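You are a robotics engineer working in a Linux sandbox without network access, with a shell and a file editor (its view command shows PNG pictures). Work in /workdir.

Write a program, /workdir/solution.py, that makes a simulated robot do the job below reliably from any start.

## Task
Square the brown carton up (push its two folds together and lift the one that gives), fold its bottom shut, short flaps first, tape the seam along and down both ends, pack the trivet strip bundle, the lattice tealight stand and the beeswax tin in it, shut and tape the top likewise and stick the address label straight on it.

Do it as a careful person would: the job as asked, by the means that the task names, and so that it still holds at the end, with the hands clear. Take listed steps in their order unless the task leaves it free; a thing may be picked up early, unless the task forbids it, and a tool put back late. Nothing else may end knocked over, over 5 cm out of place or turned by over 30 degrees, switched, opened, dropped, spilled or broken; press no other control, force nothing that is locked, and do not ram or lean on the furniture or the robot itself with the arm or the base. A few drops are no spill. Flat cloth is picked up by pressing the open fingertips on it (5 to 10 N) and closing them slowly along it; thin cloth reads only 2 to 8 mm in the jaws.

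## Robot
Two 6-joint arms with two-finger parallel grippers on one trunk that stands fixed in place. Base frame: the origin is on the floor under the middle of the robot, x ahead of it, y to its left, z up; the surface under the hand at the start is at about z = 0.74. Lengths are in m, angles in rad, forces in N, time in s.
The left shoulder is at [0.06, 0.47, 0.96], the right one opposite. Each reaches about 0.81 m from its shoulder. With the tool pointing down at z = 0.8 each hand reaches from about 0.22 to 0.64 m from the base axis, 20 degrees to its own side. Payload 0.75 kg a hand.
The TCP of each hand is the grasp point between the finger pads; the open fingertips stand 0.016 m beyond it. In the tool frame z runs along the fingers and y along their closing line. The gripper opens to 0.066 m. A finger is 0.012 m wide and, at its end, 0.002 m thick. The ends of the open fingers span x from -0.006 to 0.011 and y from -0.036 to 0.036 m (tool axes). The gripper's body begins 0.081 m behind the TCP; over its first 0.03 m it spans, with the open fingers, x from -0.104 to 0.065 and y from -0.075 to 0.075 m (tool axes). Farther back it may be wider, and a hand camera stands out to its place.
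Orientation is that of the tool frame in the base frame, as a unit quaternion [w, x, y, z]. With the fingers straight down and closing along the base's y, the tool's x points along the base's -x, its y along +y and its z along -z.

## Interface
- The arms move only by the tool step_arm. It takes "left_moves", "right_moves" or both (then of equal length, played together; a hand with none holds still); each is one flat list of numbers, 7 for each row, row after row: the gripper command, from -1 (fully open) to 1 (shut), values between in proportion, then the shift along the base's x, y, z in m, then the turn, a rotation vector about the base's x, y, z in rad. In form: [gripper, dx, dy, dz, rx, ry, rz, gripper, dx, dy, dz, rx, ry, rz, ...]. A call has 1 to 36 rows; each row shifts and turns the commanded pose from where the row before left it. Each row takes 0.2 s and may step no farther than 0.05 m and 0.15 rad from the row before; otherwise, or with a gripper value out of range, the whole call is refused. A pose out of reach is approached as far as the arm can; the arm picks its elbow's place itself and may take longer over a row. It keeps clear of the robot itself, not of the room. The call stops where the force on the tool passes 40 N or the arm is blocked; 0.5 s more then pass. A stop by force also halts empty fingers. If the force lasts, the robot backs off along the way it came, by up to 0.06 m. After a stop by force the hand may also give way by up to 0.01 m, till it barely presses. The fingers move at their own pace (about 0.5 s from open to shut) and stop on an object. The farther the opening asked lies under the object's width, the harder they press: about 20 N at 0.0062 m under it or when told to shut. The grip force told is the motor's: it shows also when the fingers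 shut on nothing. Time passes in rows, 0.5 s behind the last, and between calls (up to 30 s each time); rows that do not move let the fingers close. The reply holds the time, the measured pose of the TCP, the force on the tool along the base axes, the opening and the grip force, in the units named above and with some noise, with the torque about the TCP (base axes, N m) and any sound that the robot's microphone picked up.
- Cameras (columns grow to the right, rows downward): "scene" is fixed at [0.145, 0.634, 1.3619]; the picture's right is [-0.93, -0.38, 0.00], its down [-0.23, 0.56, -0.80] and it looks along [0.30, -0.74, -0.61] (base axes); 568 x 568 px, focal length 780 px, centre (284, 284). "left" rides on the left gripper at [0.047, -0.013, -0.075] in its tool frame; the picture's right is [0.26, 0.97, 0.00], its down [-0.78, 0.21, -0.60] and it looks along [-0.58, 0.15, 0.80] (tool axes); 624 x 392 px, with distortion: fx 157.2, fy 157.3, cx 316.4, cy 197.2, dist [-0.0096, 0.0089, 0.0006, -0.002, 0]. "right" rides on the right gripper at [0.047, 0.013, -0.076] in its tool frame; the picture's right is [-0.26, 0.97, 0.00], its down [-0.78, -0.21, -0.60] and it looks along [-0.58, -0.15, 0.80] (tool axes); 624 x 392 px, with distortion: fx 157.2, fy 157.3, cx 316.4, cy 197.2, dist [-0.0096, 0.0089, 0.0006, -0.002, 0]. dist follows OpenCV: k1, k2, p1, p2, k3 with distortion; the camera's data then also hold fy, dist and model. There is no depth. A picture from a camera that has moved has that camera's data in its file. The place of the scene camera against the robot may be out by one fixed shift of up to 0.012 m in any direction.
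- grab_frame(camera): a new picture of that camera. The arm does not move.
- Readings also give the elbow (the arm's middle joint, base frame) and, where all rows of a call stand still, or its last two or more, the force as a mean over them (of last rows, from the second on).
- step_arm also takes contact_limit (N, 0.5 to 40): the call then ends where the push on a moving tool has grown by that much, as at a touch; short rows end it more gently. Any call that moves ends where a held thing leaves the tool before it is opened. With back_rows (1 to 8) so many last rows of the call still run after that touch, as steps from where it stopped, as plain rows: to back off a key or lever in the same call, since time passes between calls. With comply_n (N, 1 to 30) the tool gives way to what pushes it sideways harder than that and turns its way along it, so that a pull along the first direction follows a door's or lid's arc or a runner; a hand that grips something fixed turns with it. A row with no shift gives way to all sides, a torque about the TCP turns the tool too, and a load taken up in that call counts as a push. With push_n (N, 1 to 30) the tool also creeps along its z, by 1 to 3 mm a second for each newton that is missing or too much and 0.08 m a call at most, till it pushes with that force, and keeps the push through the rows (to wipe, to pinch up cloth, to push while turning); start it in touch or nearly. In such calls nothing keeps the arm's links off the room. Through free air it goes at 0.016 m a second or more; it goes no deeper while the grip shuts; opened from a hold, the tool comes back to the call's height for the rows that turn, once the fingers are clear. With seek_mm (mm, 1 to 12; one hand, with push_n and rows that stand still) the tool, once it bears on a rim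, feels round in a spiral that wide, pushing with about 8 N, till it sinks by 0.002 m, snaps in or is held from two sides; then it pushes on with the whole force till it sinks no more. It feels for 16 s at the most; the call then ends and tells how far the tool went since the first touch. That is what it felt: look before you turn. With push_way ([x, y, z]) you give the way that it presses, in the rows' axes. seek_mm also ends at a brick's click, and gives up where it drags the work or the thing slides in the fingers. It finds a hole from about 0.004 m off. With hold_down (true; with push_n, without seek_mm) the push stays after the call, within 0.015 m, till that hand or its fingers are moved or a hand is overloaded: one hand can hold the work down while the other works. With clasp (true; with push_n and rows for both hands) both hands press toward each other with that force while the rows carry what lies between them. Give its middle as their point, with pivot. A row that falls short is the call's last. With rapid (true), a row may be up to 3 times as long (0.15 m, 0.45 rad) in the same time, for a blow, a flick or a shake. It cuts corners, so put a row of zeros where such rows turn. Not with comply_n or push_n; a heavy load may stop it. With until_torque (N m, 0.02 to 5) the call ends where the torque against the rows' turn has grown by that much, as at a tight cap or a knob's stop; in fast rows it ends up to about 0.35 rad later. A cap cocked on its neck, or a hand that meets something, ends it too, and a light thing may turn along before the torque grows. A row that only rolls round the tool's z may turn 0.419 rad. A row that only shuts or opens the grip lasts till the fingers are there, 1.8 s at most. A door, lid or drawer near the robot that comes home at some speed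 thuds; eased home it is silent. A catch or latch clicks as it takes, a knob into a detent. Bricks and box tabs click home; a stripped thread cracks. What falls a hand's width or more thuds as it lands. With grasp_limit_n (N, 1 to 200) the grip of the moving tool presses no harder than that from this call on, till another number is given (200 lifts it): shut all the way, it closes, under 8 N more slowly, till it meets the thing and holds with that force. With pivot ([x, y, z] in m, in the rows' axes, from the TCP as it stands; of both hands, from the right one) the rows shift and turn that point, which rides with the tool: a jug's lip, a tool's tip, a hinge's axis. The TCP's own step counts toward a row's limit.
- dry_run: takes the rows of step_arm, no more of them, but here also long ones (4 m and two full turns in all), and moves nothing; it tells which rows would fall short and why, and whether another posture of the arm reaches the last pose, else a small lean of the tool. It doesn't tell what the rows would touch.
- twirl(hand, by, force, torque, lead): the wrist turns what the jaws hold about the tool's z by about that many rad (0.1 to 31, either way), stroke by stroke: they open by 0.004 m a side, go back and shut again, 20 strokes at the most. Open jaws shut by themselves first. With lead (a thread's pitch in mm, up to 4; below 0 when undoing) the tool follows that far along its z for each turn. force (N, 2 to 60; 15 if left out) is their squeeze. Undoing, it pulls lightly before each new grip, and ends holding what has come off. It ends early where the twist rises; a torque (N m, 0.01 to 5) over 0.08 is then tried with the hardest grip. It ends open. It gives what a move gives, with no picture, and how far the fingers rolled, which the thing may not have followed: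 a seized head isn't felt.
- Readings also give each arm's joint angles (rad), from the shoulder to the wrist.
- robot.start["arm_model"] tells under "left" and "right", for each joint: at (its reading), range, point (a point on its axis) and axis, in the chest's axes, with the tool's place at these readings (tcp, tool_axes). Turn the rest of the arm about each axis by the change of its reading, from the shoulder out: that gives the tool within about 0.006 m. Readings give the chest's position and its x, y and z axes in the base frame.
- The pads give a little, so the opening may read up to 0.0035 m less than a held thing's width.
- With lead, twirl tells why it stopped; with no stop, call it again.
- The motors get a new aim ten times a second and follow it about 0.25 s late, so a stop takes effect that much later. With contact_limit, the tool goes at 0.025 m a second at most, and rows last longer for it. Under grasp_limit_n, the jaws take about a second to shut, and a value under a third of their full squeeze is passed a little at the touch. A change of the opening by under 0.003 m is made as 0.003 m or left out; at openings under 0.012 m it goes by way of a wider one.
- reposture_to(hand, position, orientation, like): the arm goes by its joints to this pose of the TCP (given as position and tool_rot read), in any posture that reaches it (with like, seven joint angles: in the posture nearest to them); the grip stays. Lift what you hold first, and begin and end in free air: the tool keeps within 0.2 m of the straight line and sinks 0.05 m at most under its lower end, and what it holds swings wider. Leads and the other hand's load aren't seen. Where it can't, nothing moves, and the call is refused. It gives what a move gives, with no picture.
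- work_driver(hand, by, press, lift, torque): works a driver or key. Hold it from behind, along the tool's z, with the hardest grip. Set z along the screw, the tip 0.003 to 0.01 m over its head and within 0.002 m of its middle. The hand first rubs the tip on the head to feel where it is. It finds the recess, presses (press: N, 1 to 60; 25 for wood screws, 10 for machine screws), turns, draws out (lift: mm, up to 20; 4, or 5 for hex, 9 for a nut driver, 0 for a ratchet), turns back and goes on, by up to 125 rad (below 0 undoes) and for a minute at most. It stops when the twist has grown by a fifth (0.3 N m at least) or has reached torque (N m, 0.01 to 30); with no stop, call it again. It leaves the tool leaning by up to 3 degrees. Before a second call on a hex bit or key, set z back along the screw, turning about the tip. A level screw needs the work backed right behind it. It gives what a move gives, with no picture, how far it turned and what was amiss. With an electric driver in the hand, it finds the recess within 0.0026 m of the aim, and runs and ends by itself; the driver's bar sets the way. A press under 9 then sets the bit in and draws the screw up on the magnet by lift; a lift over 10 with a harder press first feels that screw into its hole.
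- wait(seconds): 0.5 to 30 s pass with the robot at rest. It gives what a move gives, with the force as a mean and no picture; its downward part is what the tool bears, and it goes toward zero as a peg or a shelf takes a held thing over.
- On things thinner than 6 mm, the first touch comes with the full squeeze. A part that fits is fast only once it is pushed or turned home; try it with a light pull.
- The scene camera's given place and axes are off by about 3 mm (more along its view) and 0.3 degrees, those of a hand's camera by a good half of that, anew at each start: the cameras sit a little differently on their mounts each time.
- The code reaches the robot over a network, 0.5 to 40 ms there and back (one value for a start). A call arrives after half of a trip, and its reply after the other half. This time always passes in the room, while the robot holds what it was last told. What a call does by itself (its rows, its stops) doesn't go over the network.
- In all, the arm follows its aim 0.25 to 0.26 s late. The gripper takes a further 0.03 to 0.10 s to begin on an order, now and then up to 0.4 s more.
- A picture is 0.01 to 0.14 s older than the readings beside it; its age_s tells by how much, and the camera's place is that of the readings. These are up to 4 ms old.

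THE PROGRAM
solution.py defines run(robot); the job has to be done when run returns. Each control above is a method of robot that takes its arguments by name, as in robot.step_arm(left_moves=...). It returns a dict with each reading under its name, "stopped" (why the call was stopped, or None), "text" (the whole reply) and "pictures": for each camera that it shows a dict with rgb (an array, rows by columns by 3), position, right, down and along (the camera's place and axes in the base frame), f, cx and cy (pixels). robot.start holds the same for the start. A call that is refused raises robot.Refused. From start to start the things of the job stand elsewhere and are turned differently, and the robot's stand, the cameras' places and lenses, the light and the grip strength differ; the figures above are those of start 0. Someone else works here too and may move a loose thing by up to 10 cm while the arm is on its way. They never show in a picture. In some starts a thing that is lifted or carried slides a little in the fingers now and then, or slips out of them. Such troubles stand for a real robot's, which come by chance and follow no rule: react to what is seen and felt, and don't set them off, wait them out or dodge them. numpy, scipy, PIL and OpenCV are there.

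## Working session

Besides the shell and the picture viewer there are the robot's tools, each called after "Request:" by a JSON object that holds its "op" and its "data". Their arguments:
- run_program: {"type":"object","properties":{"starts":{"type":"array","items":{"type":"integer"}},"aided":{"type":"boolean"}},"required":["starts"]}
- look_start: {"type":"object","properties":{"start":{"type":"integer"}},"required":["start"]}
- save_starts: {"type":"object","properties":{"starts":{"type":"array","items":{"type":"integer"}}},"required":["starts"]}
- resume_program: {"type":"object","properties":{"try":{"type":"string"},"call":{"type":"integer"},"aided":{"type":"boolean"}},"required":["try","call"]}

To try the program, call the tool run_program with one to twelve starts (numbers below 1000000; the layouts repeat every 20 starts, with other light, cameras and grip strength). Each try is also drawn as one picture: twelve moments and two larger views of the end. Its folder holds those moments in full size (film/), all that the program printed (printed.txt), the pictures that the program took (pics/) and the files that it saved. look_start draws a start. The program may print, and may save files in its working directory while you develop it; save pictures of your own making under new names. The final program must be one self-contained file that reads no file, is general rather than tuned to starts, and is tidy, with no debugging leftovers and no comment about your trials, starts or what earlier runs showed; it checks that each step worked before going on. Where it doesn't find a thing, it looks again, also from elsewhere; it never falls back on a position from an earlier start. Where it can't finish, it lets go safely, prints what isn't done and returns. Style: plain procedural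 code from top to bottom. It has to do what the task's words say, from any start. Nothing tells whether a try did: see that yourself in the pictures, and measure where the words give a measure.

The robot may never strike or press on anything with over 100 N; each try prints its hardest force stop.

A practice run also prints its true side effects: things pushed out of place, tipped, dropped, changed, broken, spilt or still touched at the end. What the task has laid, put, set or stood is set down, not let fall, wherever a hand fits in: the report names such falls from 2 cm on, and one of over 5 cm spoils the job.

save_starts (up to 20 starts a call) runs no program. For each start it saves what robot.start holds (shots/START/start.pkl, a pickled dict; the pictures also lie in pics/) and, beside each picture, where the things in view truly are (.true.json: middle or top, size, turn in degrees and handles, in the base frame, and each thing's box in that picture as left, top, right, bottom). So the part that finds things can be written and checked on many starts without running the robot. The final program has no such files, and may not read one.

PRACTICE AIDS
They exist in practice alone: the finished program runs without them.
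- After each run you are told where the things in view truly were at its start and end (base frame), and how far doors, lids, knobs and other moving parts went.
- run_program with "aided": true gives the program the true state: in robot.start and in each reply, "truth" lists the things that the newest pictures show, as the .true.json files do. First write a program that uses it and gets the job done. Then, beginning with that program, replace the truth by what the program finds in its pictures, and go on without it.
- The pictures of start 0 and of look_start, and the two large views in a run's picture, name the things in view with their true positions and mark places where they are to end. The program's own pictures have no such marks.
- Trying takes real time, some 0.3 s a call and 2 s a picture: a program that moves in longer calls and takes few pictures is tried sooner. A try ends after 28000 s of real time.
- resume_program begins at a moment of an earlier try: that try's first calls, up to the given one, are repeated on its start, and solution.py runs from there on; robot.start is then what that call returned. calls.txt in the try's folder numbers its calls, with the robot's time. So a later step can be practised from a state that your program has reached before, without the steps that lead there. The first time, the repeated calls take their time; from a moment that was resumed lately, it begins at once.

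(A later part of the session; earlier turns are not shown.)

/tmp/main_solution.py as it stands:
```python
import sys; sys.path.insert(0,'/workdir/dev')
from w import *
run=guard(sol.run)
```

```bash
cd /workdir && cat dev/src/h_tape.py dev/src/i_pack.py dev/src/j_label.py
```

```text
# ---------------------------------------------------------------- taping
# The gun's x runs along its handle to its head and its y toward its roll. It is gripped from
# above as it lies, and swings down in the fingers as it is lifted. While it is held, GUN has
# its place in the tool's axes and how far it is turned there.

ROLLER, ROLLER_RADIUS = vec(0.235, -0.0335, 0), 0.012
GUN_BOXES = [(NIL, np.eye(3), vec(0.058, 0.0095, 0.0135)),
             *[(vec(0.13, 0.028, 0), about(Z, a), vec(0.053, 0.0105, 0.024)) for a in np.arange(0, 180, 22.5)],
             (vec(0.155, 0.005, -0.027), np.eye(3), vec(0.085, 0.03, 0.002))]


def in_hand(state):
    return state[:3], rotation(state[3:]) @ np.column_stack([Z, Y, -X])


def measure_gun(first=False):
    """Fits the gun's handle and roll to a picture from the hand that holds it."""
    def model(y):
        return seen_from(as_boxes(moved(moved(GUN_BOXES, *in_hand(guess + y)), *pose("right"))), *camera_pose(picture))

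    box, place, direction = edge_points(as_boxes(GUN_BOXES)[2], 0.003)
    edges = [column[(box == 0) | (box < 9) & (direction[:, 0] == 0)] for column in (box, place, direction)]
    picture = take("right")
    for widening, swung in ((1, 0), (2.5, 0), (2.5, -0.18), (2.5, 0.18), (4, 0))[first:]:
        guess = GUN["state"] + vec(0, 0, 0, 0, swung, 0)
        spread = vec(0.002 * widening, 0.001, 0.003 * widening, 0.06, 0.05 * widening, 0.015)
        fit = max((fit_edges(picture, picture["card"], edges, model, np.diag(spread ** 2)) for _ in range(5)),
                  key=lambda f: f["score"])
        if opening("right") > 0.015 and fit["share"] > 0.62:
            GUN["state"] = guess + fit["y"]
            return
    raise RuntimeError("the tape gun is not in the hand as it should be")


def gun_arc(rise, head=0.244, length=0.252, lean=20):
    """The pose of the hand that holds the gun's handle while its head rests on the table."""
    place, way, upturned = THING["gun"][0], compass(THING["gun"][1]), "gun" in FALLEN
    height = TABLE + 0.015 + (0.007 if upturned else 0.014) * cos(rise) + length * sin(rise)
    p = place + (head - length * cos(rise)) * way + height * Z
    lean = min(lean, 400 * (p[0] - 0.24))
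    return p, frame(sin(lean) * way - cos(lean) * Z, way if upturned else -way)


def drawn_in(p):
    """A point nearer to the robot, from where the hanging gun gets past the leaflet."""
    return vec(min(p[0], 0.36), *p[1:])


def take_gun():
    """Grips the handle and lifts it till the gun hangs, leaning round what stands near."""
    def lift(first_lean):
        return [gun_arc(rise, 0.244 - 0.0015 * rise, lean=np.interp(rise, (20, 70), (first_lean, 20)))
                for rise in range(0, 73, 4)]

    def merit(lean):
        room = min(hand_room(*aim, obstacles("gun"), hand_points(0.05)) for aim in lift(lean)[::2])
        return min(room, 0.006, 0.1 * best_posture("right", lift(lean))[0] + 0.006)

    lean = max((20, 0, 35, -20, -35), key=merit)
    if merit(lean) < -0.008:
        raise RuntimeError("the tape gun lies where it cannot be gripped")
    reach({"right": [(lift(lean)[0][0] + 0.1 * Z, lift(lean)[0][1], OPEN), *lift(lean)]})
    GUN["state"] = vec(-0.006, 0, 0.016, 0, -0.05, 0)
    if not refind("gun", [take("right")]):
        raise RuntimeError("the tape gun has been moved")
    arc = lift(lean)
    go({"right": (arc[0][0] + 0.04 * Z, arc[0][1], 0.05)})
    settle("right", within=0.002)
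    go({"right": arc[0]}, step=0.015)
    go({"right": (None, None, 0)}, still=3)
    play({"right": arc}, free=False)
    shift({"right": 0.07 * Z}, step=0.012, still=2)
    measure_gun(first=True)
    FALLEN.discard("gun")
    THING["gun"] = SITE["gun"]


def put_gun():
    p, R = in_hand(GUN["state"])
    arc = [gun_arc(rise, 0.244, (p + R @ ROLLER)[2] + 0.01, 20 + rise / 6) for rise in range(76, -1, -4)]
    over = postures("right", drawn_in(arc[0][0]) + 0.04 * Z, arc[0][1])[int(ARM["right"]["q"][4] < 0)]
    swing({"right": [over]}, pace=0.1)
    go({"right": (arc[0][0] + 0.04 * Z,)}, step=0.02)
    go({"right": arc[0]}, step=0.01, free=False)
    play({"right": arc}, free=False)
    go({"right": (None, None, 0.05)}, still=2)
    GUN.clear()
    shift({"right": 0.1 * Z}, step=0.02)


def fetch_gun():
    """Brings a gun that has been dropped or moved back to its place."""
    search_for("gun")
    take_gun()
    put_gun()


def on_seam(ahead, up):
    """The point so far to the right of the upper seam's middle and so high above it."""
    return carton()[0] + ahead * seamwise() + (LID + up) * Z


def seamwise():
    return unit(level(outward(carton()[1], "right")))


def gun_aim(ahead, up, lean, push=NIL):
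    """Puts the roller's middle at a point by the seam, with the handle leaning to the right."""
    head, roll = -cos(lean) * Z - sin(lean) * seamwise(), sin(lean) * Z - cos(lean) * seamwise()
    p, axes = in_hand(GUN["state"])
    swung = unit(axes[:, 0] * vec(1, 0, 1))
    R = np.column_stack([head, roll, np.cross(head, roll)]) @ np.array([swung, Y, np.cross(swung, Y)])
    return on_seam(ahead, up) - R @ (p + axes @ ROLLER), R, 0, push


def holding_aim(ahead, up, push=NIL):
    """Puts the left fingertips on both sides of a point by the seam."""
    return *tip_at(on_seam(ahead, up), frame(seamwise() - Z, Z)), 0.054, push


def hold_flaps():
    reach({"left": [(*holding_aim(-0.1, 0.08)[:2], OPEN), holding_aim(-0.08, 0), holding_aim(-0.13, -0.05)]})
    look("left", slide=0.001)
    go({"left": holding_aim(-0.08, 0.055)})
    settle("left", within=0.002)
    for up, force in ((0.035, 1), (0.02, 5), (0.002, 9)):
        go({"left": holding_aim(-0.08, up, -force * Z)}, step=0.008, free=False)
    expect(flaps=dict.fromkeys(upper_flaps(), 90))
    look("left", slide=0.003)
    if fingertips("left")[2] > on_seam(0, 0.008)[2]:
        raise RuntimeError("the long flaps would not lie flat")


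def tape_along(force):
    """Rolls from the middle of the seam out over its right end."""
    go({"right": gun_aim(0.02, 0.04, 18)}, step=0.02)
    measure_gun()
    go({"right": gun_aim(-0.002, 0.024, 18)}, step=0.015)
    settle("right", within=0.002)
    go({"right": gun_aim(-0.002, ROLLER_RADIUS, 18, -2 * Z)}, step=0.005, free=False)
    go({"right": gun_aim(-0.002, ROLLER_RADIUS, 18, -force * Z)}, still=1)
    up = ROLLER_RADIUS + lag("right")[2]
    play({"right": [gun_aim(x, up, 18 - 60 * x, -force * Z) for x in np.r_[-0.002, -0.002:0.135:0.005]]})
    go({"right": gun_aim(0.15, 0.015, 20)}, step=0.01, free=False)


def tape_down(force):
    """Rolls down the right end wall while the left hand backs the other one."""
    def aims(depth, back, push):
        return {"left": holding_aim(-END - 0.006 - back, -0.036, push * seamwise()),
                "right": gun_aim(END + ROLLER_RADIUS + back + felt, -depth, 88, -push * seamwise())}

    felt = 0
    go({"right": gun_aim(0.15, 0.01, 55)})
    go({"right": aims(0.012, 0.022, 0)["right"]})
    go({"left": holding_aim(-0.08, 0.015)}, free=False)
    go({"left": holding_aim(-0.135, 0.015)})
    go({"left": aims(0, 0.012, 0)["left"]})
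    for depth in (0.019, 0.015):
        measure_gun()
        go(aims(depth, 0.009, 0), step=0.01, free=False)
        settle(*HANDS, within=0.002)
        go(aims(depth, 0, 1), step=0.004, free=False)
        go(aims(depth, 0, force), still=1)
        felt += (lag("right") - lag("left")) @ seamwise()
    measure_gun()
    go(aims(0.05, 0, force), step=0.004)
    go(aims(0.045, 0.02, 0), step=0.01, free=False)
    go({"right": gun_aim(0.22, -0.02, 50)}, step=0.02)


def bare_spots(picture):
    """How many pieces of the seam's right half, and of the wall below it, show no tape."""
    across = np.cross(Z, seamwise()) * vec(-0.045, 0.045, -0.015, -0.006, 0.006, 0.015)[:, None]
    middles = [on_seam(x, 0) for x in np.arange(0.009, END, 0.0184)] + [on_seam(END, -z) for z in (0.013, 0.028, 0.044)]
    eye, axes = camera_pose(picture)
    rgb = lookup(picture["rgb"].astype("f4") + 3, project(picture, (np.array(middles)[:, None] + across - eye) @ axes))
    warmth = np.log(rgb[..., 0] / rgb[..., 2])
    print('   tape',(np.sort(warmth[:, 2:])[:, -2] - warmth[:, :2].min(1)).round(2))
    return np.count_nonzero(np.sort(warmth[:, 2:])[:, -2] - warmth[:, :2].min(1) < 0.3)


def tape_half():
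    """Tapes the right half of the upper seam and down the end wall, again if tape is missing."""
    go_home(*HANDS)
    for force in (7.5, 9, 10.5):
        hold_flaps()
        if not GUN:
            take_gun()
            go({"right": (drawn_in(ARM["right"]["p"]),)}, step=0.025)
        go({"right": gun_aim(0.28, 0.04, 8)}, step=0.025)
        tape_along(force)
        tape_down(force)
        go({"right": gun_aim(0.29, TABLE + 0.05 - on_seam(0, 0)[2], 8), "left": holding_aim(-0.16, 0.06)}, step=0.02)
        bare = bare_spots(look("right", slide=0.004)[0])
        if not bare:
            break
    put_gun()
    if bare > 1:
        raise RuntimeError("the tape would not stick")




# ---------------------------------------------------------------- packing

SLOTS = {"trivet": ((0.02, 0.023), (-0.02, 0.023), (-0.026, 0.023), (0.02, 0.02), (-0.02, 0.02)),
         "tin": ((-0.04, -0.036), (-0.036, -0.036)), "stand": ((0.028, -0.035), (0.033, -0.035))}


def finger_at(hand, point):
    """Shut fingertips by a long flap, a little to the left of the given point, where both arms reach."""
    slant = 0.15 * hinge(long_flaps()[hand])[1] - (0.7 if hand == "left" else -0.4) * seamwise()
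    return *tip_at(point - 0.04 * seamwise(), frame(-Z - slant, Z + 0.5 * SIDE[hand] * X)), 0


def lever(aim, angles, force):
    """Leads the long flaps through the angles, each hand pushing as hard as its flap turns out to need."""
    forces = dict.fromkeys(HANDS, force)
    for angle in angles:
        ways = {hand: np.sign(angles[0] - angles[-1]) * on_flap(long_flaps()[hand], angle, 0)[1] for hand in HANDS}
        go({hand: (*aim(hand, angle), forces[hand] * ways[hand]) for hand in HANDS}, step=0.004, free=False)
        for hand in HANDS:
            forces[hand] = np.clip(forces[hand] - ways[hand] @ lag(hand) / softness(hand, ways[hand]), 0, 10)
        print('   lever',round(angle),[(round(forces[h],1),(lag(h)*1000).round(0)) for h in HANDS])


def splay():
    """Bends the long flaps outward and holds them there, so that a hand fits in between."""
    def aim(hand, angle, back=0.0, up=0.0):
        point, normal = on_flap(long_flaps()[hand], max(angle, -88) if hand == "left" else angle, 0.054)
        return finger_at(hand, point - (0.004 + back) * normal + up * Z)

    approach(lambda hand: [aim(hand, 0, 0.015, 0.04), aim(hand, -100)], 0.05, slide=0.001)
    first = max(carton()[3][upper_flaps()[:2]])
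    go(both(aim, first, 0.018, 0.04))
    go(both(aim, first, 0.018), step=0.015)
    settle(*HANDS, within=0.002)
    go(both(aim, first), step=0.006, free=False)
    lever(aim, np.linspace(first, -100, 16)[1:], 1.5)
    call("wait", seconds=30)
    play({hand: [(*aim(hand, a, 0.002), (a + 55) / 15 * Z) for a in range(-95, -54, 8)]
          + [aim(hand, -40, 0.015, up) for up in (0.01, 0.04)] for hand in HANDS}, free=False)
    go({hand: (*aim(hand, -40, 0.015, 0.07)[:2], OPEN) for hand in HANDS})
    expect(flaps=dict(zip(long_flaps().values(), (-54, -62))))
    look(slide=0.006, yaw=3, flaps=dict.fromkeys(long_flaps().values(), 6))
    check_flaps(long_flaps().values(), -90, -38)


def unsplay():
    """Lifts the long flaps by their free edges and bends them back until they lean out only a little."""
    def aim(hand, angle, back=0.0, up=0.0):
        flap = long_flaps()[hand]
        angle = max(angle, carton()[3][flap])
        out = 0.006 + back + 0.018 * sin(max(angle, 0))
        return finger_at(hand, on_flap(flap, angle, FLAP)[0] + out * hinge(flap)[1] + (up - 0.016) * Z)

    if carton()[3][upper_flaps()[:2]].max() > -1:
        splay()
    first = min(carton()[3][upper_flaps()[:2]])
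    approach(lambda hand: [aim(hand, first, 0.012, 0.04), aim(hand, 30)], 0.05, slide=0.001)
    go(both(aim, first, 0.012, 0.04))
    go(both(aim, first, 0.012), step=0.015)
    settle(*HANDS, within=0.002)
    go(both(aim, first), step=0.006, free=False)
    lever(aim, np.linspace(first, 9, 12)[1:], 0)
    go(both(aim, -10, 0.01), step=0.006, free=False)
    go({hand: (*aim(hand, -10, 0.012, 0.06)[:2], OPEN) for hand in HANDS})
    expect(flaps=dict.fromkeys(long_flaps().values(), -10))
    look(slide=0.004, yaw=3, flaps=dict.fromkeys(long_flaps().values(), 6))
    check_flaps(long_flaps().values(), -25, -1)


def slots(name):
    """The free ones of a good's usual places in the carton, or else any that are free."""
    def free(offsets):
        places = [(level(p) + along * seamwise() + across * away(R) + FLOOR * Z, heading(seamwise()))
                  for along, across in offsets]
        return [(place, yaw) for place, yaw in places
                if clearance(outline(body(name, place + 0.008 * Z, yaw)), boxes) > 0.003]

    (p, R, _, _), boxes = carton(), obstacles(name)
    anywhere = itertools.product(np.linspace(-0.06, 0.06, 7), (-0.036, -0.018, 0, 0.018, 0.036))
    return free(SLOTS[name]) or free(sorted(anywhere, key=lambda offset: np.hypot(*vec(*offset) - SLOTS[name][0])))


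def stepping_stones(name):
    """Places on the table from where the right hand can carry a good into the carton."""
    boxes = obstacles(name)
    landings = {lean: sorted((g for slot in slots(name) for g in grasps("right", name, *slot, lean, boxes)),
                             key=lambda g: -g[0]) for lean in LEANS}
    near = itertools.islice(table_places(name, level(carton()[0]) + vec(-0.05, 0.2, 0)), 80)
    usable = (place for place in near if any(
        route("right", name, place, grasps("right", name, *place, lean, boxes), ends, boxes)[0] > 0.0045
        for lean, ends in landings.items() if ends))
    return itertools.islice(usable, 12)


def pack():
    """Sets the goods down side by side on the carton's floor, the trivet first if it can be."""
    def pack_one(name):
        if not carry(name, lambda: slots(name)) and not in_carton(THING[name][0]):
            if bring(name, lambda: stepping_stones(name)):
                carry(name, lambda: slots(name))
        return in_carton(THING[name][0])

    go_home(*HANDS)
    for _ in SLOTS:
        waiting = [name for name in SLOTS if not in_carton(THING[name][0])]
        if waiting and not any(pack_one(name) for name in waiting):
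            raise RuntimeError(f"the {waiting[0]} cannot be brought into the carton")


# ---------------------------------------------------------------- the label
# A place of the label is its middle and the direction away from the end that is pinched.
# A pinch is the pitch and the twist of the left hand against it, and the side of the camera.

LABEL = vec(0.057, 0.038, 0.0002)
PINCHES = list(itertools.product((20, 24), (0, -12, -24, -36), (1, -1)))
FEEDER, PINCHED, HANGING = 0.075, 0.016, 0.098


def pinch_aim(middle, way, pinch, back=0.0, gap=None):
    pitch, twist, side = pinch
    R = about(np.cross(Z, way), pitch) @ about(Z, twist) @ frame(way, side * np.cross(Z, way))
    return middle - (LABEL[0] - PINCHED) * way - R @ vec(0.0025, 0, TIP + back), R, gap


def label_goal():
    return on_seam(0, 0) + 0.027 * away(carton()[1]), seamwise()


def dab_aim(ahead, up, gap, force=0.0):
    """The right fingertips on the label, so far to the right of its middle."""
    middle, way = label_goal()
    return *touching(middle + ahead * way + up * Z, -Z, way, 12), gap, -force * Z


def take_label():
    """Pinches the end that stands out of the feeder and brings the label over the carton.

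    Gives the pinch, and how the label lies in it.
    """
    def path(pinch):
        (place, yaw), (goal, along) = THING["label"], label_goal()
        middle, way = place + (TABLE + FEEDER) * Z, compass(yaw)
        free = middle - 0.02 * way + 0.11 * Z
        steps = [(middle - 0.03 * way + 0.09 * Z, way), (middle - 0.03 * way, way), (middle, way),
                 (middle - 0.015 * way + 0.015 * Z, way), (middle - 0.025 * way + 0.05 * Z, way)]
        steps += [(free + t * level(goal - free), compass(yaw + t * (heading(along) - yaw))) for t in np.linspace(0, 1, 20)]
        return [pinch_aim(*step, pinch) for step in steps + [(goal, along)]]

    def merit(pinch):
        room = hand_room(*path(pinch)[1][:2], obstacles("label"))
        return min(best_posture("left", path(pinch))[0], 0.15, 10 * room) + 0.002 * pinch[1]

    go_home(*HANDS)
    for _ in range(3):
        pinch = max(PINCHES, key=merit)
        reach({"left": [(*path(pinch)[0][:2], OPEN), *path(pinch)]})
        if refind("label", [take("left")]):
            break
        search_for("label")
    else:
        raise RuntimeError("the label does not lie still")
    aims = path(pinch)
    reach({"right": [dab_aim(0.09, 0.11, OPEN), dab_aim(0.05, 0, OPEN), dab_aim(-0.05, 0, OPEN)]})
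    go({"left": (*aims[1][:2], 0.024)})
    settle("left")
    go({"left": aims[2]}, step=0.01)
    go({"left": (None, None, 0)}, still=3, free=False)
    for aim in aims[3:6]:
        go({"left": aim}, step=0.008, free=False)
    play({"left": aims[6:-1]})
    picture = look("right", slide=0.002)[0]
    askew = fit_label(picture, fingertips("left") + 0.0025 * pose("left")[1][:, 0], pinch[0] + 14)
    if askew is None:
        raise RuntimeError("the label is not in the hand")
    return pinch, askew


def fit_label(picture, end, droop):
    """How far the label is shifted ahead and to the left and is turned, if the picture shows it."""
    def model(y):
        R = about(Z, heading(seamwise())) @ about(Y, droop + y[3]) @ about(Z, y[2])
        return seen_from(as_boxes([(end + R @ vec(LABEL[0] - PINCHED + y[0], y[1], 0), R, LABEL)]), *camera_pose(picture))

    edges = edge_points(LABEL[None], 0.004)
    edges = [column[edges[1][:, 2] > 0] for column in edges]
    fit = max((fit_edges(picture, picture["white"], edges, model, np.diag(vec(0.004, 0.005, 6, 0.1 + droop / 10) ** 2))
               for _ in range(5)), key=lambda f: f["score"])
    print('   label fit',fit["y"],round(fit["share"],2))
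    return fit["y"][:3] if fit["share"] > 0.5 else None


def stick_label(pinch, askew):
    """Lays the label beside the seam from its far end on, and presses it down all over."""
    def lowered(height, gap=None, back=0.0):
        middle, way = label_goal()
        end = middle + (LABEL[0] - np.sqrt(HANGING ** 2 - height ** 2)) * way + height * Z
        way = about(Z, -askew[2]) @ way
        return pinch_aim(end + (LABEL[0] - PINCHED - askew[0]) * way - askew[1] * np.cross(Z, way), way, pinch, back, gap)

    go({"left": lowered(0.064)}, step=0.01)
    settle("left")
    play({"left": [lowered(height) for height in np.linspace(0.06, 0.006, 14)]}, free=False)
    go({"right": dab_aim(0.04, 0.025, 0.04)})
    settle("right", within=0.002)
    go({"right": dab_aim(0.04, 0, 0.04, 5)}, step=0.008, still=2)
    go({"left": lowered(0.01, 0.012)}, still=2, free=False)
    go({"left": lowered(0.01, 0.012, 0.03)}, step=0.005, free=False)
    go({"left": lowered(0.03, OPEN, 0.1)})
    for gap in (0.054, 0.02):
        play({"right": [dab_aim(ahead, up, gap, force) for ahead in np.linspace(0.047, -0.047, 6)
                        for up, force in ((0.01, 0), (0.01, 0), (0.002, 0), (0, 5), (0, 5), (0.002, 0), (0.01, 0))]}, free=False)
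    go({"right": dab_aim(0.06, 0.09, OPEN)})
    picture = look("right", slide=0.002)[0]
    lie = fit_label(picture, label_goal()[0] - (LABEL[0] - PINCHED) * seamwise(), 0)
    if lie is None or abs(lie[2]) > 5:
        raise RuntimeError("the label does not lie straight")
```

```bash
cd /workdir && cp /tmp/main_solution.py solution.py; sleep 200; cat /tmp/dsum.txt; cat dev/w.py | head -150; cat dev/s dev/f
```

```text
"""dev wrapper around sol.py: counts calls, keeps truth, saves/restores state"""
import sys, pickle, glob, os, traceback, time
sys.path.insert(0,'/workdir/dev')
import numpy as np
import sol
from sol import *
import box
np.set_printoptions(precision=4,suppress=True,linewidth=170)
D={'n':0,'T':{},'new':{},'pics':[]}
STATE=[k for k in ('ARM','BELIEF','THING','SITE','GUN','FALLEN') if hasattr(sol,k)]
_call=sol.call; _take=sol.take
def dcall(name,**kw):
    D['n']+=1; r=_call(name,**kw)
    if name=='grab_frame' and r.get('truth') is not None: D['new']={t['name']:t for t in r['truth']}; D['T'].update(D['new'])
    if r.get('heard') and D.get('loud',1): print('      heard',D['n'],r['heard'])
    if r.get('stopped') or 'out of reach' in r.get('text','') or 'would meet' in r.get('text',''): print('   STOP',D['n'],name,r.get('stopped'),[l[:160] for l in r['text'].split('\n') if 'reach' in l or 'meet' in l])
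    snap(); return r
def dtake(name):
    p=_take(name); p['truth']=D['new']; p['n']=D['n']; return p
sol.call=call=dcall; sol.take=take=dtake
def snap():
    if D.get('dry'): return
    with open('states.pkl','ab') as f: pickle.dump(dict(n=D['n'],T=D['T'],reading={k:v for k,v in LINK['reading'].items() if k not in('pictures','truth','arm_model')},**{k:getattr(sol,k) for k in STATE}),f)
def states(run,start='*'):
    o={}
    with open(glob.glob(f'/workdir/runs/{run:03d}_start{start}')[0]+'/states.pkl','rb') as f:
        while True:
            try: s=pickle.load(f)
            except EOFError: return o
            o[s['n']]=s
def restore(robot,run,n,start='*'):
    s=states(run,start)[n]; D.update(n=n,T=s['T']); LINK.update(robot=robot,reading=s['reading'])
    for k in STATE: getattr(sol,k).clear(); getattr(sol,k).update(s.get(k,{}))
    for h in HANDS:
        ARM[h].setdefault('load',[])
        if run<=88: ARM[h]['bias']=ARM[h]['bias']-vec(0,-0.016,-0.008,0,0,0)
    SITE.setdefault('gun',THING.get('gun'))
def mark(name): snap(); print('MARK',name,'call',D['n'],'t',LINK['reading']['time_s'])
def slim(p): return {k:v for k,v in p.items() if k not in('light','warmth','card','red','yellow','wood','vivid','white','clear')}
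def guard(f):
    def run(robot):
        try: f(robot)
        except Exception as e:
            print('ABORT',repr(e)[:200],[(t.name,t.lineno) for t in traceback.extract_tb(e.__traceback__)][1:])
        if not D.get('dry'): snap(); print('.\n'*3+' '*3000)
    return run
NAMES={'trivet':'trivet strip bundle','stand':'lattice tealight stand','tin':'beeswax tin','label':'address label','gun':'red tape gun'}
def true_place(name,T=None):
    t=(T or D['T'])[NAMES[name]]; c=np.array(t['handles'][0] if name=='gun' else t['centre']); return c+D.get('off',NIL),t['yaw']+(90 if name=='label' else 0)
PERIOD={'trivet':180,'stand':90,'tin':1,'label':180,'gun':360}
def to_robot(p,R=None):
    Q,t=D['T'].get('frame',(np.eye(3),NIL)); return Q@p+t if R is None else (Q@p+t,Q@R)
def true_place(name,T=None):
    t=(T or D['T'])[NAMES[name]]; c=np.array(t['handles'][0] if name=='gun' else t['centre']); return to_robot(c),t['yaw']+(90 if name=='label' else 0)+heading(D['T'].get('frame',(np.eye(3),))[0][:,0])
def align():
    D['T'].pop('frame',None); N=[n for n in NAMES if NAMES[n] in D['T']]
    a=level(np.array([true_place(n)[0] for n in N]+[box.state(D['T'])[0]]*3)); b=level(np.array([THING[n][0] for n in N]+[carton()[0]]*3)); A,B=a-a.mean(0),b-b.mean(0)
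    Q=about(Z,np.degrees(np.arctan2(np.cross(A,B)[:,2].sum(),(A*B).sum()))); D['T']['frame']=Q,b.mean(0)-Q@a.mean(0)
    print('align',(D['T']['frame'][1]*1000).round(),round(heading(Q[:,0]),1),'worst',np.abs(A@Q.T-B).max().round(4))
FL=[f'{n} {e} flap' for e in('top','bottom') for n in box.WALLS]
def truth(T=None):
    p,R,th,ang=box.state(T or D['T']); return (*to_robot(p,R),th,np.array([ang.get(k,np.nan) for k in FL]))
def compare(tag,T):
    p,R,c,f=carton(); s='%s n=%d (%.3f %.3f %.3f) yaw %.0f c %.0f f %s'%(tag,D['n'],*p,heading(R[:,0]),c,' '.join('%.0f'%a for a in f))
    try:
        q,Q,th,g=truth(T); e=(p-q)*1000; a=np.degrees(np.linalg.norm(turn_between(R,Q))); s+=' | err %.0f %.0f %.0f a %.1f c %.0f'%(*e,a,c-th)+''.join(' f%d=%.0f'%(i,g[i]) for i in range(8) if abs(f[i]-g[i])>5)
    except Exception as e: s+=' | no truth'
    print(s)
_look=sol.look
def dlook(*cams,**kw):
    if D.get('dry'): return [0,0]
    B={k:v.copy() for k,v in BELIEF.items()}; got=[]; tk=sol.take; sol.take=lambda c:(got.append(tk(c)),got[-1])[1]
    try: return _look(*cams,**kw)
    finally:
        sol.take=tk; T={}
        for p in got: T.update(p['truth'])
        tag=sys._getframe(1).f_code.co_name
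        with open('looks.pkl','ab') as f: pickle.dump(dict(tag=tag,n=D['n'],B=B,kw=kw,pics=[slim(p) for p in got],T=T,frame=D['T'].get('frame')),f)
        if D.get('loud',1): compare(tag,T)
        snap()
sol.look=look=dlook
def true_gun(T):
    g=T['red tape gun']; p,R=pose('right'); h,c=[R.T@(to_robot(np.array(v))-p) for v in (g['handles'][0],g['centre'])]
    ax=unit((c-h)*[1,0,1]); tw=np.arctan2((c-h)[1],np.hypot((c-h)[0],(c-h)[2]))-np.arctan2(.018,.093); G=rotation(tw*np.cross(ax,Y))@np.column_stack([ax,Y,np.cross(ax,Y)])
    return h,G,np.degrees(np.arctan2(ax[0],ax[2])),np.degrees(tw)
def tell_gun(tag,cams=('right',)):
    if D.get('dry'): return
    pics=[take(c) for c in cams]; T={}
    for q in pics: T.update(q['truth'])
    with open('guns.pkl','ab') as f: pickle.dump(dict(tag=tag,n=D['n'],B={k:v.copy() for k,v in BELIEF.items()},pics=[slim(p) for p in pics],T=T,frame=D['T'].get('frame')),f)
    if 'red tape gun' not in T: print(tag,'no gun'); return
    h,G,a,tw=true_gun(T); p,R=pose('right'); r=p+R@(h+G@ROLLER); s='%s n=%d h %s swing %.1f twist %.1f'%(tag,D['n'],(h*1000).round(),a,tw)
    try:
        q,Q,th,g=truth(T); u=outward(Q,'right'); d=r-q-LID*Z; s+=' roller %.0f %.0f %.0f'%(1000*(d@u),1000*(d@np.cross(Z,u)),1000*d[2])+' carton %s tilt %.1f'%(((q-carton()[0])*1000).round(),np.degrees(np.arccos(abs(Q[2,2]))))
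    except Exception: pass
    print(s,'e',[((pose(k)[0]-ARM[k]['p'])*1000).round() for k in HANDS]); return h,G
_measure=sol.measure_gun
def dmeasure(first=False):
    if D.get('dry'): return
    got=[]; tk=sol.take; sol.take=lambda c:(got.append(tk(c)),got[-1])[1]; before=GUN['state']
    try: _measure(first)
    finally:
        sol.take=tk; T=got[0]['truth']; snap()
        with open('guns.pkl','ab') as f: pickle.dump(dict(tag='m',n=D['n'],before=before,first=first,B={k:v.copy() for k,v in BELIEF.items()},pics=[slim(got[0])],T=T,frame=D['T'].get('frame')),f)
        if 'red tape gun' in T:
            h,G,a,tw=true_gun(T); q,Q=in_hand(GUN['state']); e=(q+Q@ROLLER-h-G@ROLLER)*1000
            if D.get('loud',1) or np.abs(e).max()>7: print('gun n=%d h %s swing %.0f twist %.0f err %s'%(D['n'],(h*1000).round(),a,tw,e.round()))
sol.measure_gun=measure_gun=dmeasure
def marked(name):
    f=getattr(sol,name)
    def g(*a,**k):
        r=f(*a,**k)
        if name=='find_everything' and not D.get('dry'): D['T0']=dict(D['T']); align()
        if not D.get('dry'): mark(name+(':'+a[0] if a and isinstance(a[0],str) else '')+(' -> %s'%r if isinstance(r,bool) else ''))
        return r
    g.__name__=name; setattr(sol,name,g); globals()[name]=g
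for _n in 'find_everything make_room drag open_folds roll_over start_short_flaps crease_short_flaps turn_carton crease_long_flaps tape_half splay carry search_for unsplay take_label stick_label fetch_gun recover'.split(): marked(_n)
_pp=sol.pick_and_put
def dpp(hand,name,path,target):
    r=_pp(hand,name,path,target)
    if not D.get('dry'): print('   put',hand,name,'from',path[1][0].round(3),'to',path[-1][0].round(3),'ok' if r else 'LOST')
    return r
sol.pick_and_put=dpp
sol.STEPS=tuple((a,getattr(sol,b.__name__)) for a,b in sol.STEPS)

def dprint(*a,**k):
    print(*a,**k)
    if a and isinstance(a[0],str) and a[0].startswith(('Trying again','Stopped')):
        print('   RETRY at call',D['n'],[(t.name,t.lineno) for t in traceback.extract_tb(sys.exc_info()[2]) if t.filename.endswith('sol.py')][1:])
sol.print=dprint

def drop_at(fn,k,hand='right',gap=0.034):
    """dev: opens the hand after the k-th move made inside function fn, as a stand-in for a slip"""
    f=sol.follow; st={'k':k}
    def g(paths,**kw):
        r=f(paths,**kw)
        if any(t.name==fn for t in traceback.extract_stack()):
            st['k']-=1
            if st['k']==0:
                sol.follow=f; a=ARM[hand]; p,R=a['sent']; sol.send({hand:[(p,R,gap)]*3+[(p,R,a['gap'])]*3})
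                for h in paths: adopt(h)
                print('DROP',fn,k,'call',D['n']); raise RuntimeError('test drop')
        return r
    sol.follow=g
def where_gun():
    g=D['T'].get('red tape gun'); print('   gun truly',g['handles'],g['yaw'],g['tilt'])
_sf=sol.search_for
def dsf(*names):
    _sf(*names); r=names[0]; t=D['T'].get(NAMES[r]); print('   found',r,THING[r][0].round(3),THING[r][1],'FALLEN'*(r in FALLEN),'truly',t and (true_place(r)[0].round(3),round(true_place(r)[1]),t['tilt']))
sol.search_for=dsf
#!/usr/bin/env python3
# summary of the last run(s): dev/s [run]
import sys,glob,re,os
runs=sorted(glob.glob('/workdir/runs/*_start*')); pick=['%03d'%int(a) for a in sys.argv[1:]] or [os.path.basename(runs[-1])[:3]]
for d in runs:
    if os.path.basename(d)[:3] not in pick or not os.path.exists(d+'/printed.txt'): continue
    L=[l.rstrip() for l in open(d+'/printed.txt') if l.strip(' .\n')]; M=[l for l in L if l.startswith('MARK')]
    print(os.path.basename(d),len(M),'marks; last:',M[-1][5:] if M else '')
    for l in L:
        m=re.search(r'err (\S+) (\S+) (\S+) a (\S+) c (\S+)(.*)',l); bad=False
        if m: bad=max(abs(float(m[i])) for i in (1,2,3))>5 or float(m[4])>2.5 or abs(float(m[5]))>3 or m[6].strip()
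        if bad or re.search('ABORT|STOP|Trying again|Stopped|LOST|search_for|Not done|thud|RETRY',l): print('   ',re.sub(r'\s+',' ',l)[:230])
#!/bin/bash
# dev/f RUN START : compact printed.txt
grep -v '^[ .]*$' /workdir/runs/$(printf %03d $1)_start$2/printed.txt | sed 's/array//g; s/np.float64//g; s/np.int64//g; s/[(),]//g; s/\. / /g; s/\.\]/]/g; s/  */ /g; s/\[ /[/g' | cut -c1-170
```

```bash
cd /workdir; cat solution.py; for i in $(seq 50); do pgrep -f dsum >/dev/null || break; sleep 10; done; cat /tmp/dsum.txt; pgrep -af 'dall|dsum'
```

```text
import sys; sys.path.insert(0,'/workdir/dev')
from w import *
run=guard(sol.run)
0 room[l:sta] fill[l:tri r:tri r:tin l:sta r:sta]
1 fill[l:tri r:tri r:tin r:sta]
     fill room -3r lim 0.18 r 0.59 hh 21 body 3 @fill:2279/unsplay:2027    
2 fill[l:tri r:tri r:tin l:sta r:sta]
3 room[r:sta] fill[l:tri r:tri r:tin l:sta r:sta]
4 room[l:tri r:sta] fill[l:tin r:tin l:sta r:sta l:tri r:tri]
5 room[l:tri] fill[l:tri r:tri l:tin r:tin l:sta r:sta]
6 room[l:tin r:sta] fill[l:tin r:tin l:tri r:tri l:sta r:sta]
7 room[l:tri r:sta]
     stand room -3l lim 0.01 r 0.47 hh 201 body 69 @roll_over:1593 fill[l:tri r:tri r:tin l:sta r:sta]
8 room[l:tri r:sta] fill[r:tin l:tri r:tri l:sta r:sta]
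9 room[l:sta] fill[l:tri r:tri r:tin l:sta r:sta]
10 room[l:sta l:tri] fill[l:tri r:tri l:tin r:tin l:sta r:sta]
11 room[l:tri r:tin l:sta] fill[l:tri r:tri r:tin l:sta r:sta]
12 room[l:tin]
     over room 5l lim -0.03 r 0.44 hh 199 body 73 fill[l:tri r:tri r:tin l:sta r:sta]
     fill room 17r lim 0.18 r 0.59 hh 1 body -1     
13 room[l:tri] fill[l:tri r:tri l:tin r:tin l:sta r:sta]
14 room[l:tin r:sta] fill[l:tri r:tri r:tin l:sta r:sta]
15 room[l:sta l:tin] fill[l:tri r:tri l:tin r:tin l:sta r:sta]
16 room[l:tri r:sta l:tin] fill[l:tri r:tri r:tin l:sta r:sta]
17 room[l:tri l:sta r:tin] fill[l:tri r:tri r:tin l:sta r:sta]
18 room[l:tin l:sta] fill[l:tri r:tri l:tin r:tin l:sta r:sta]
19 room[r:sta] fill[l:tri r:tri r:tin l:sta r:sta]
```

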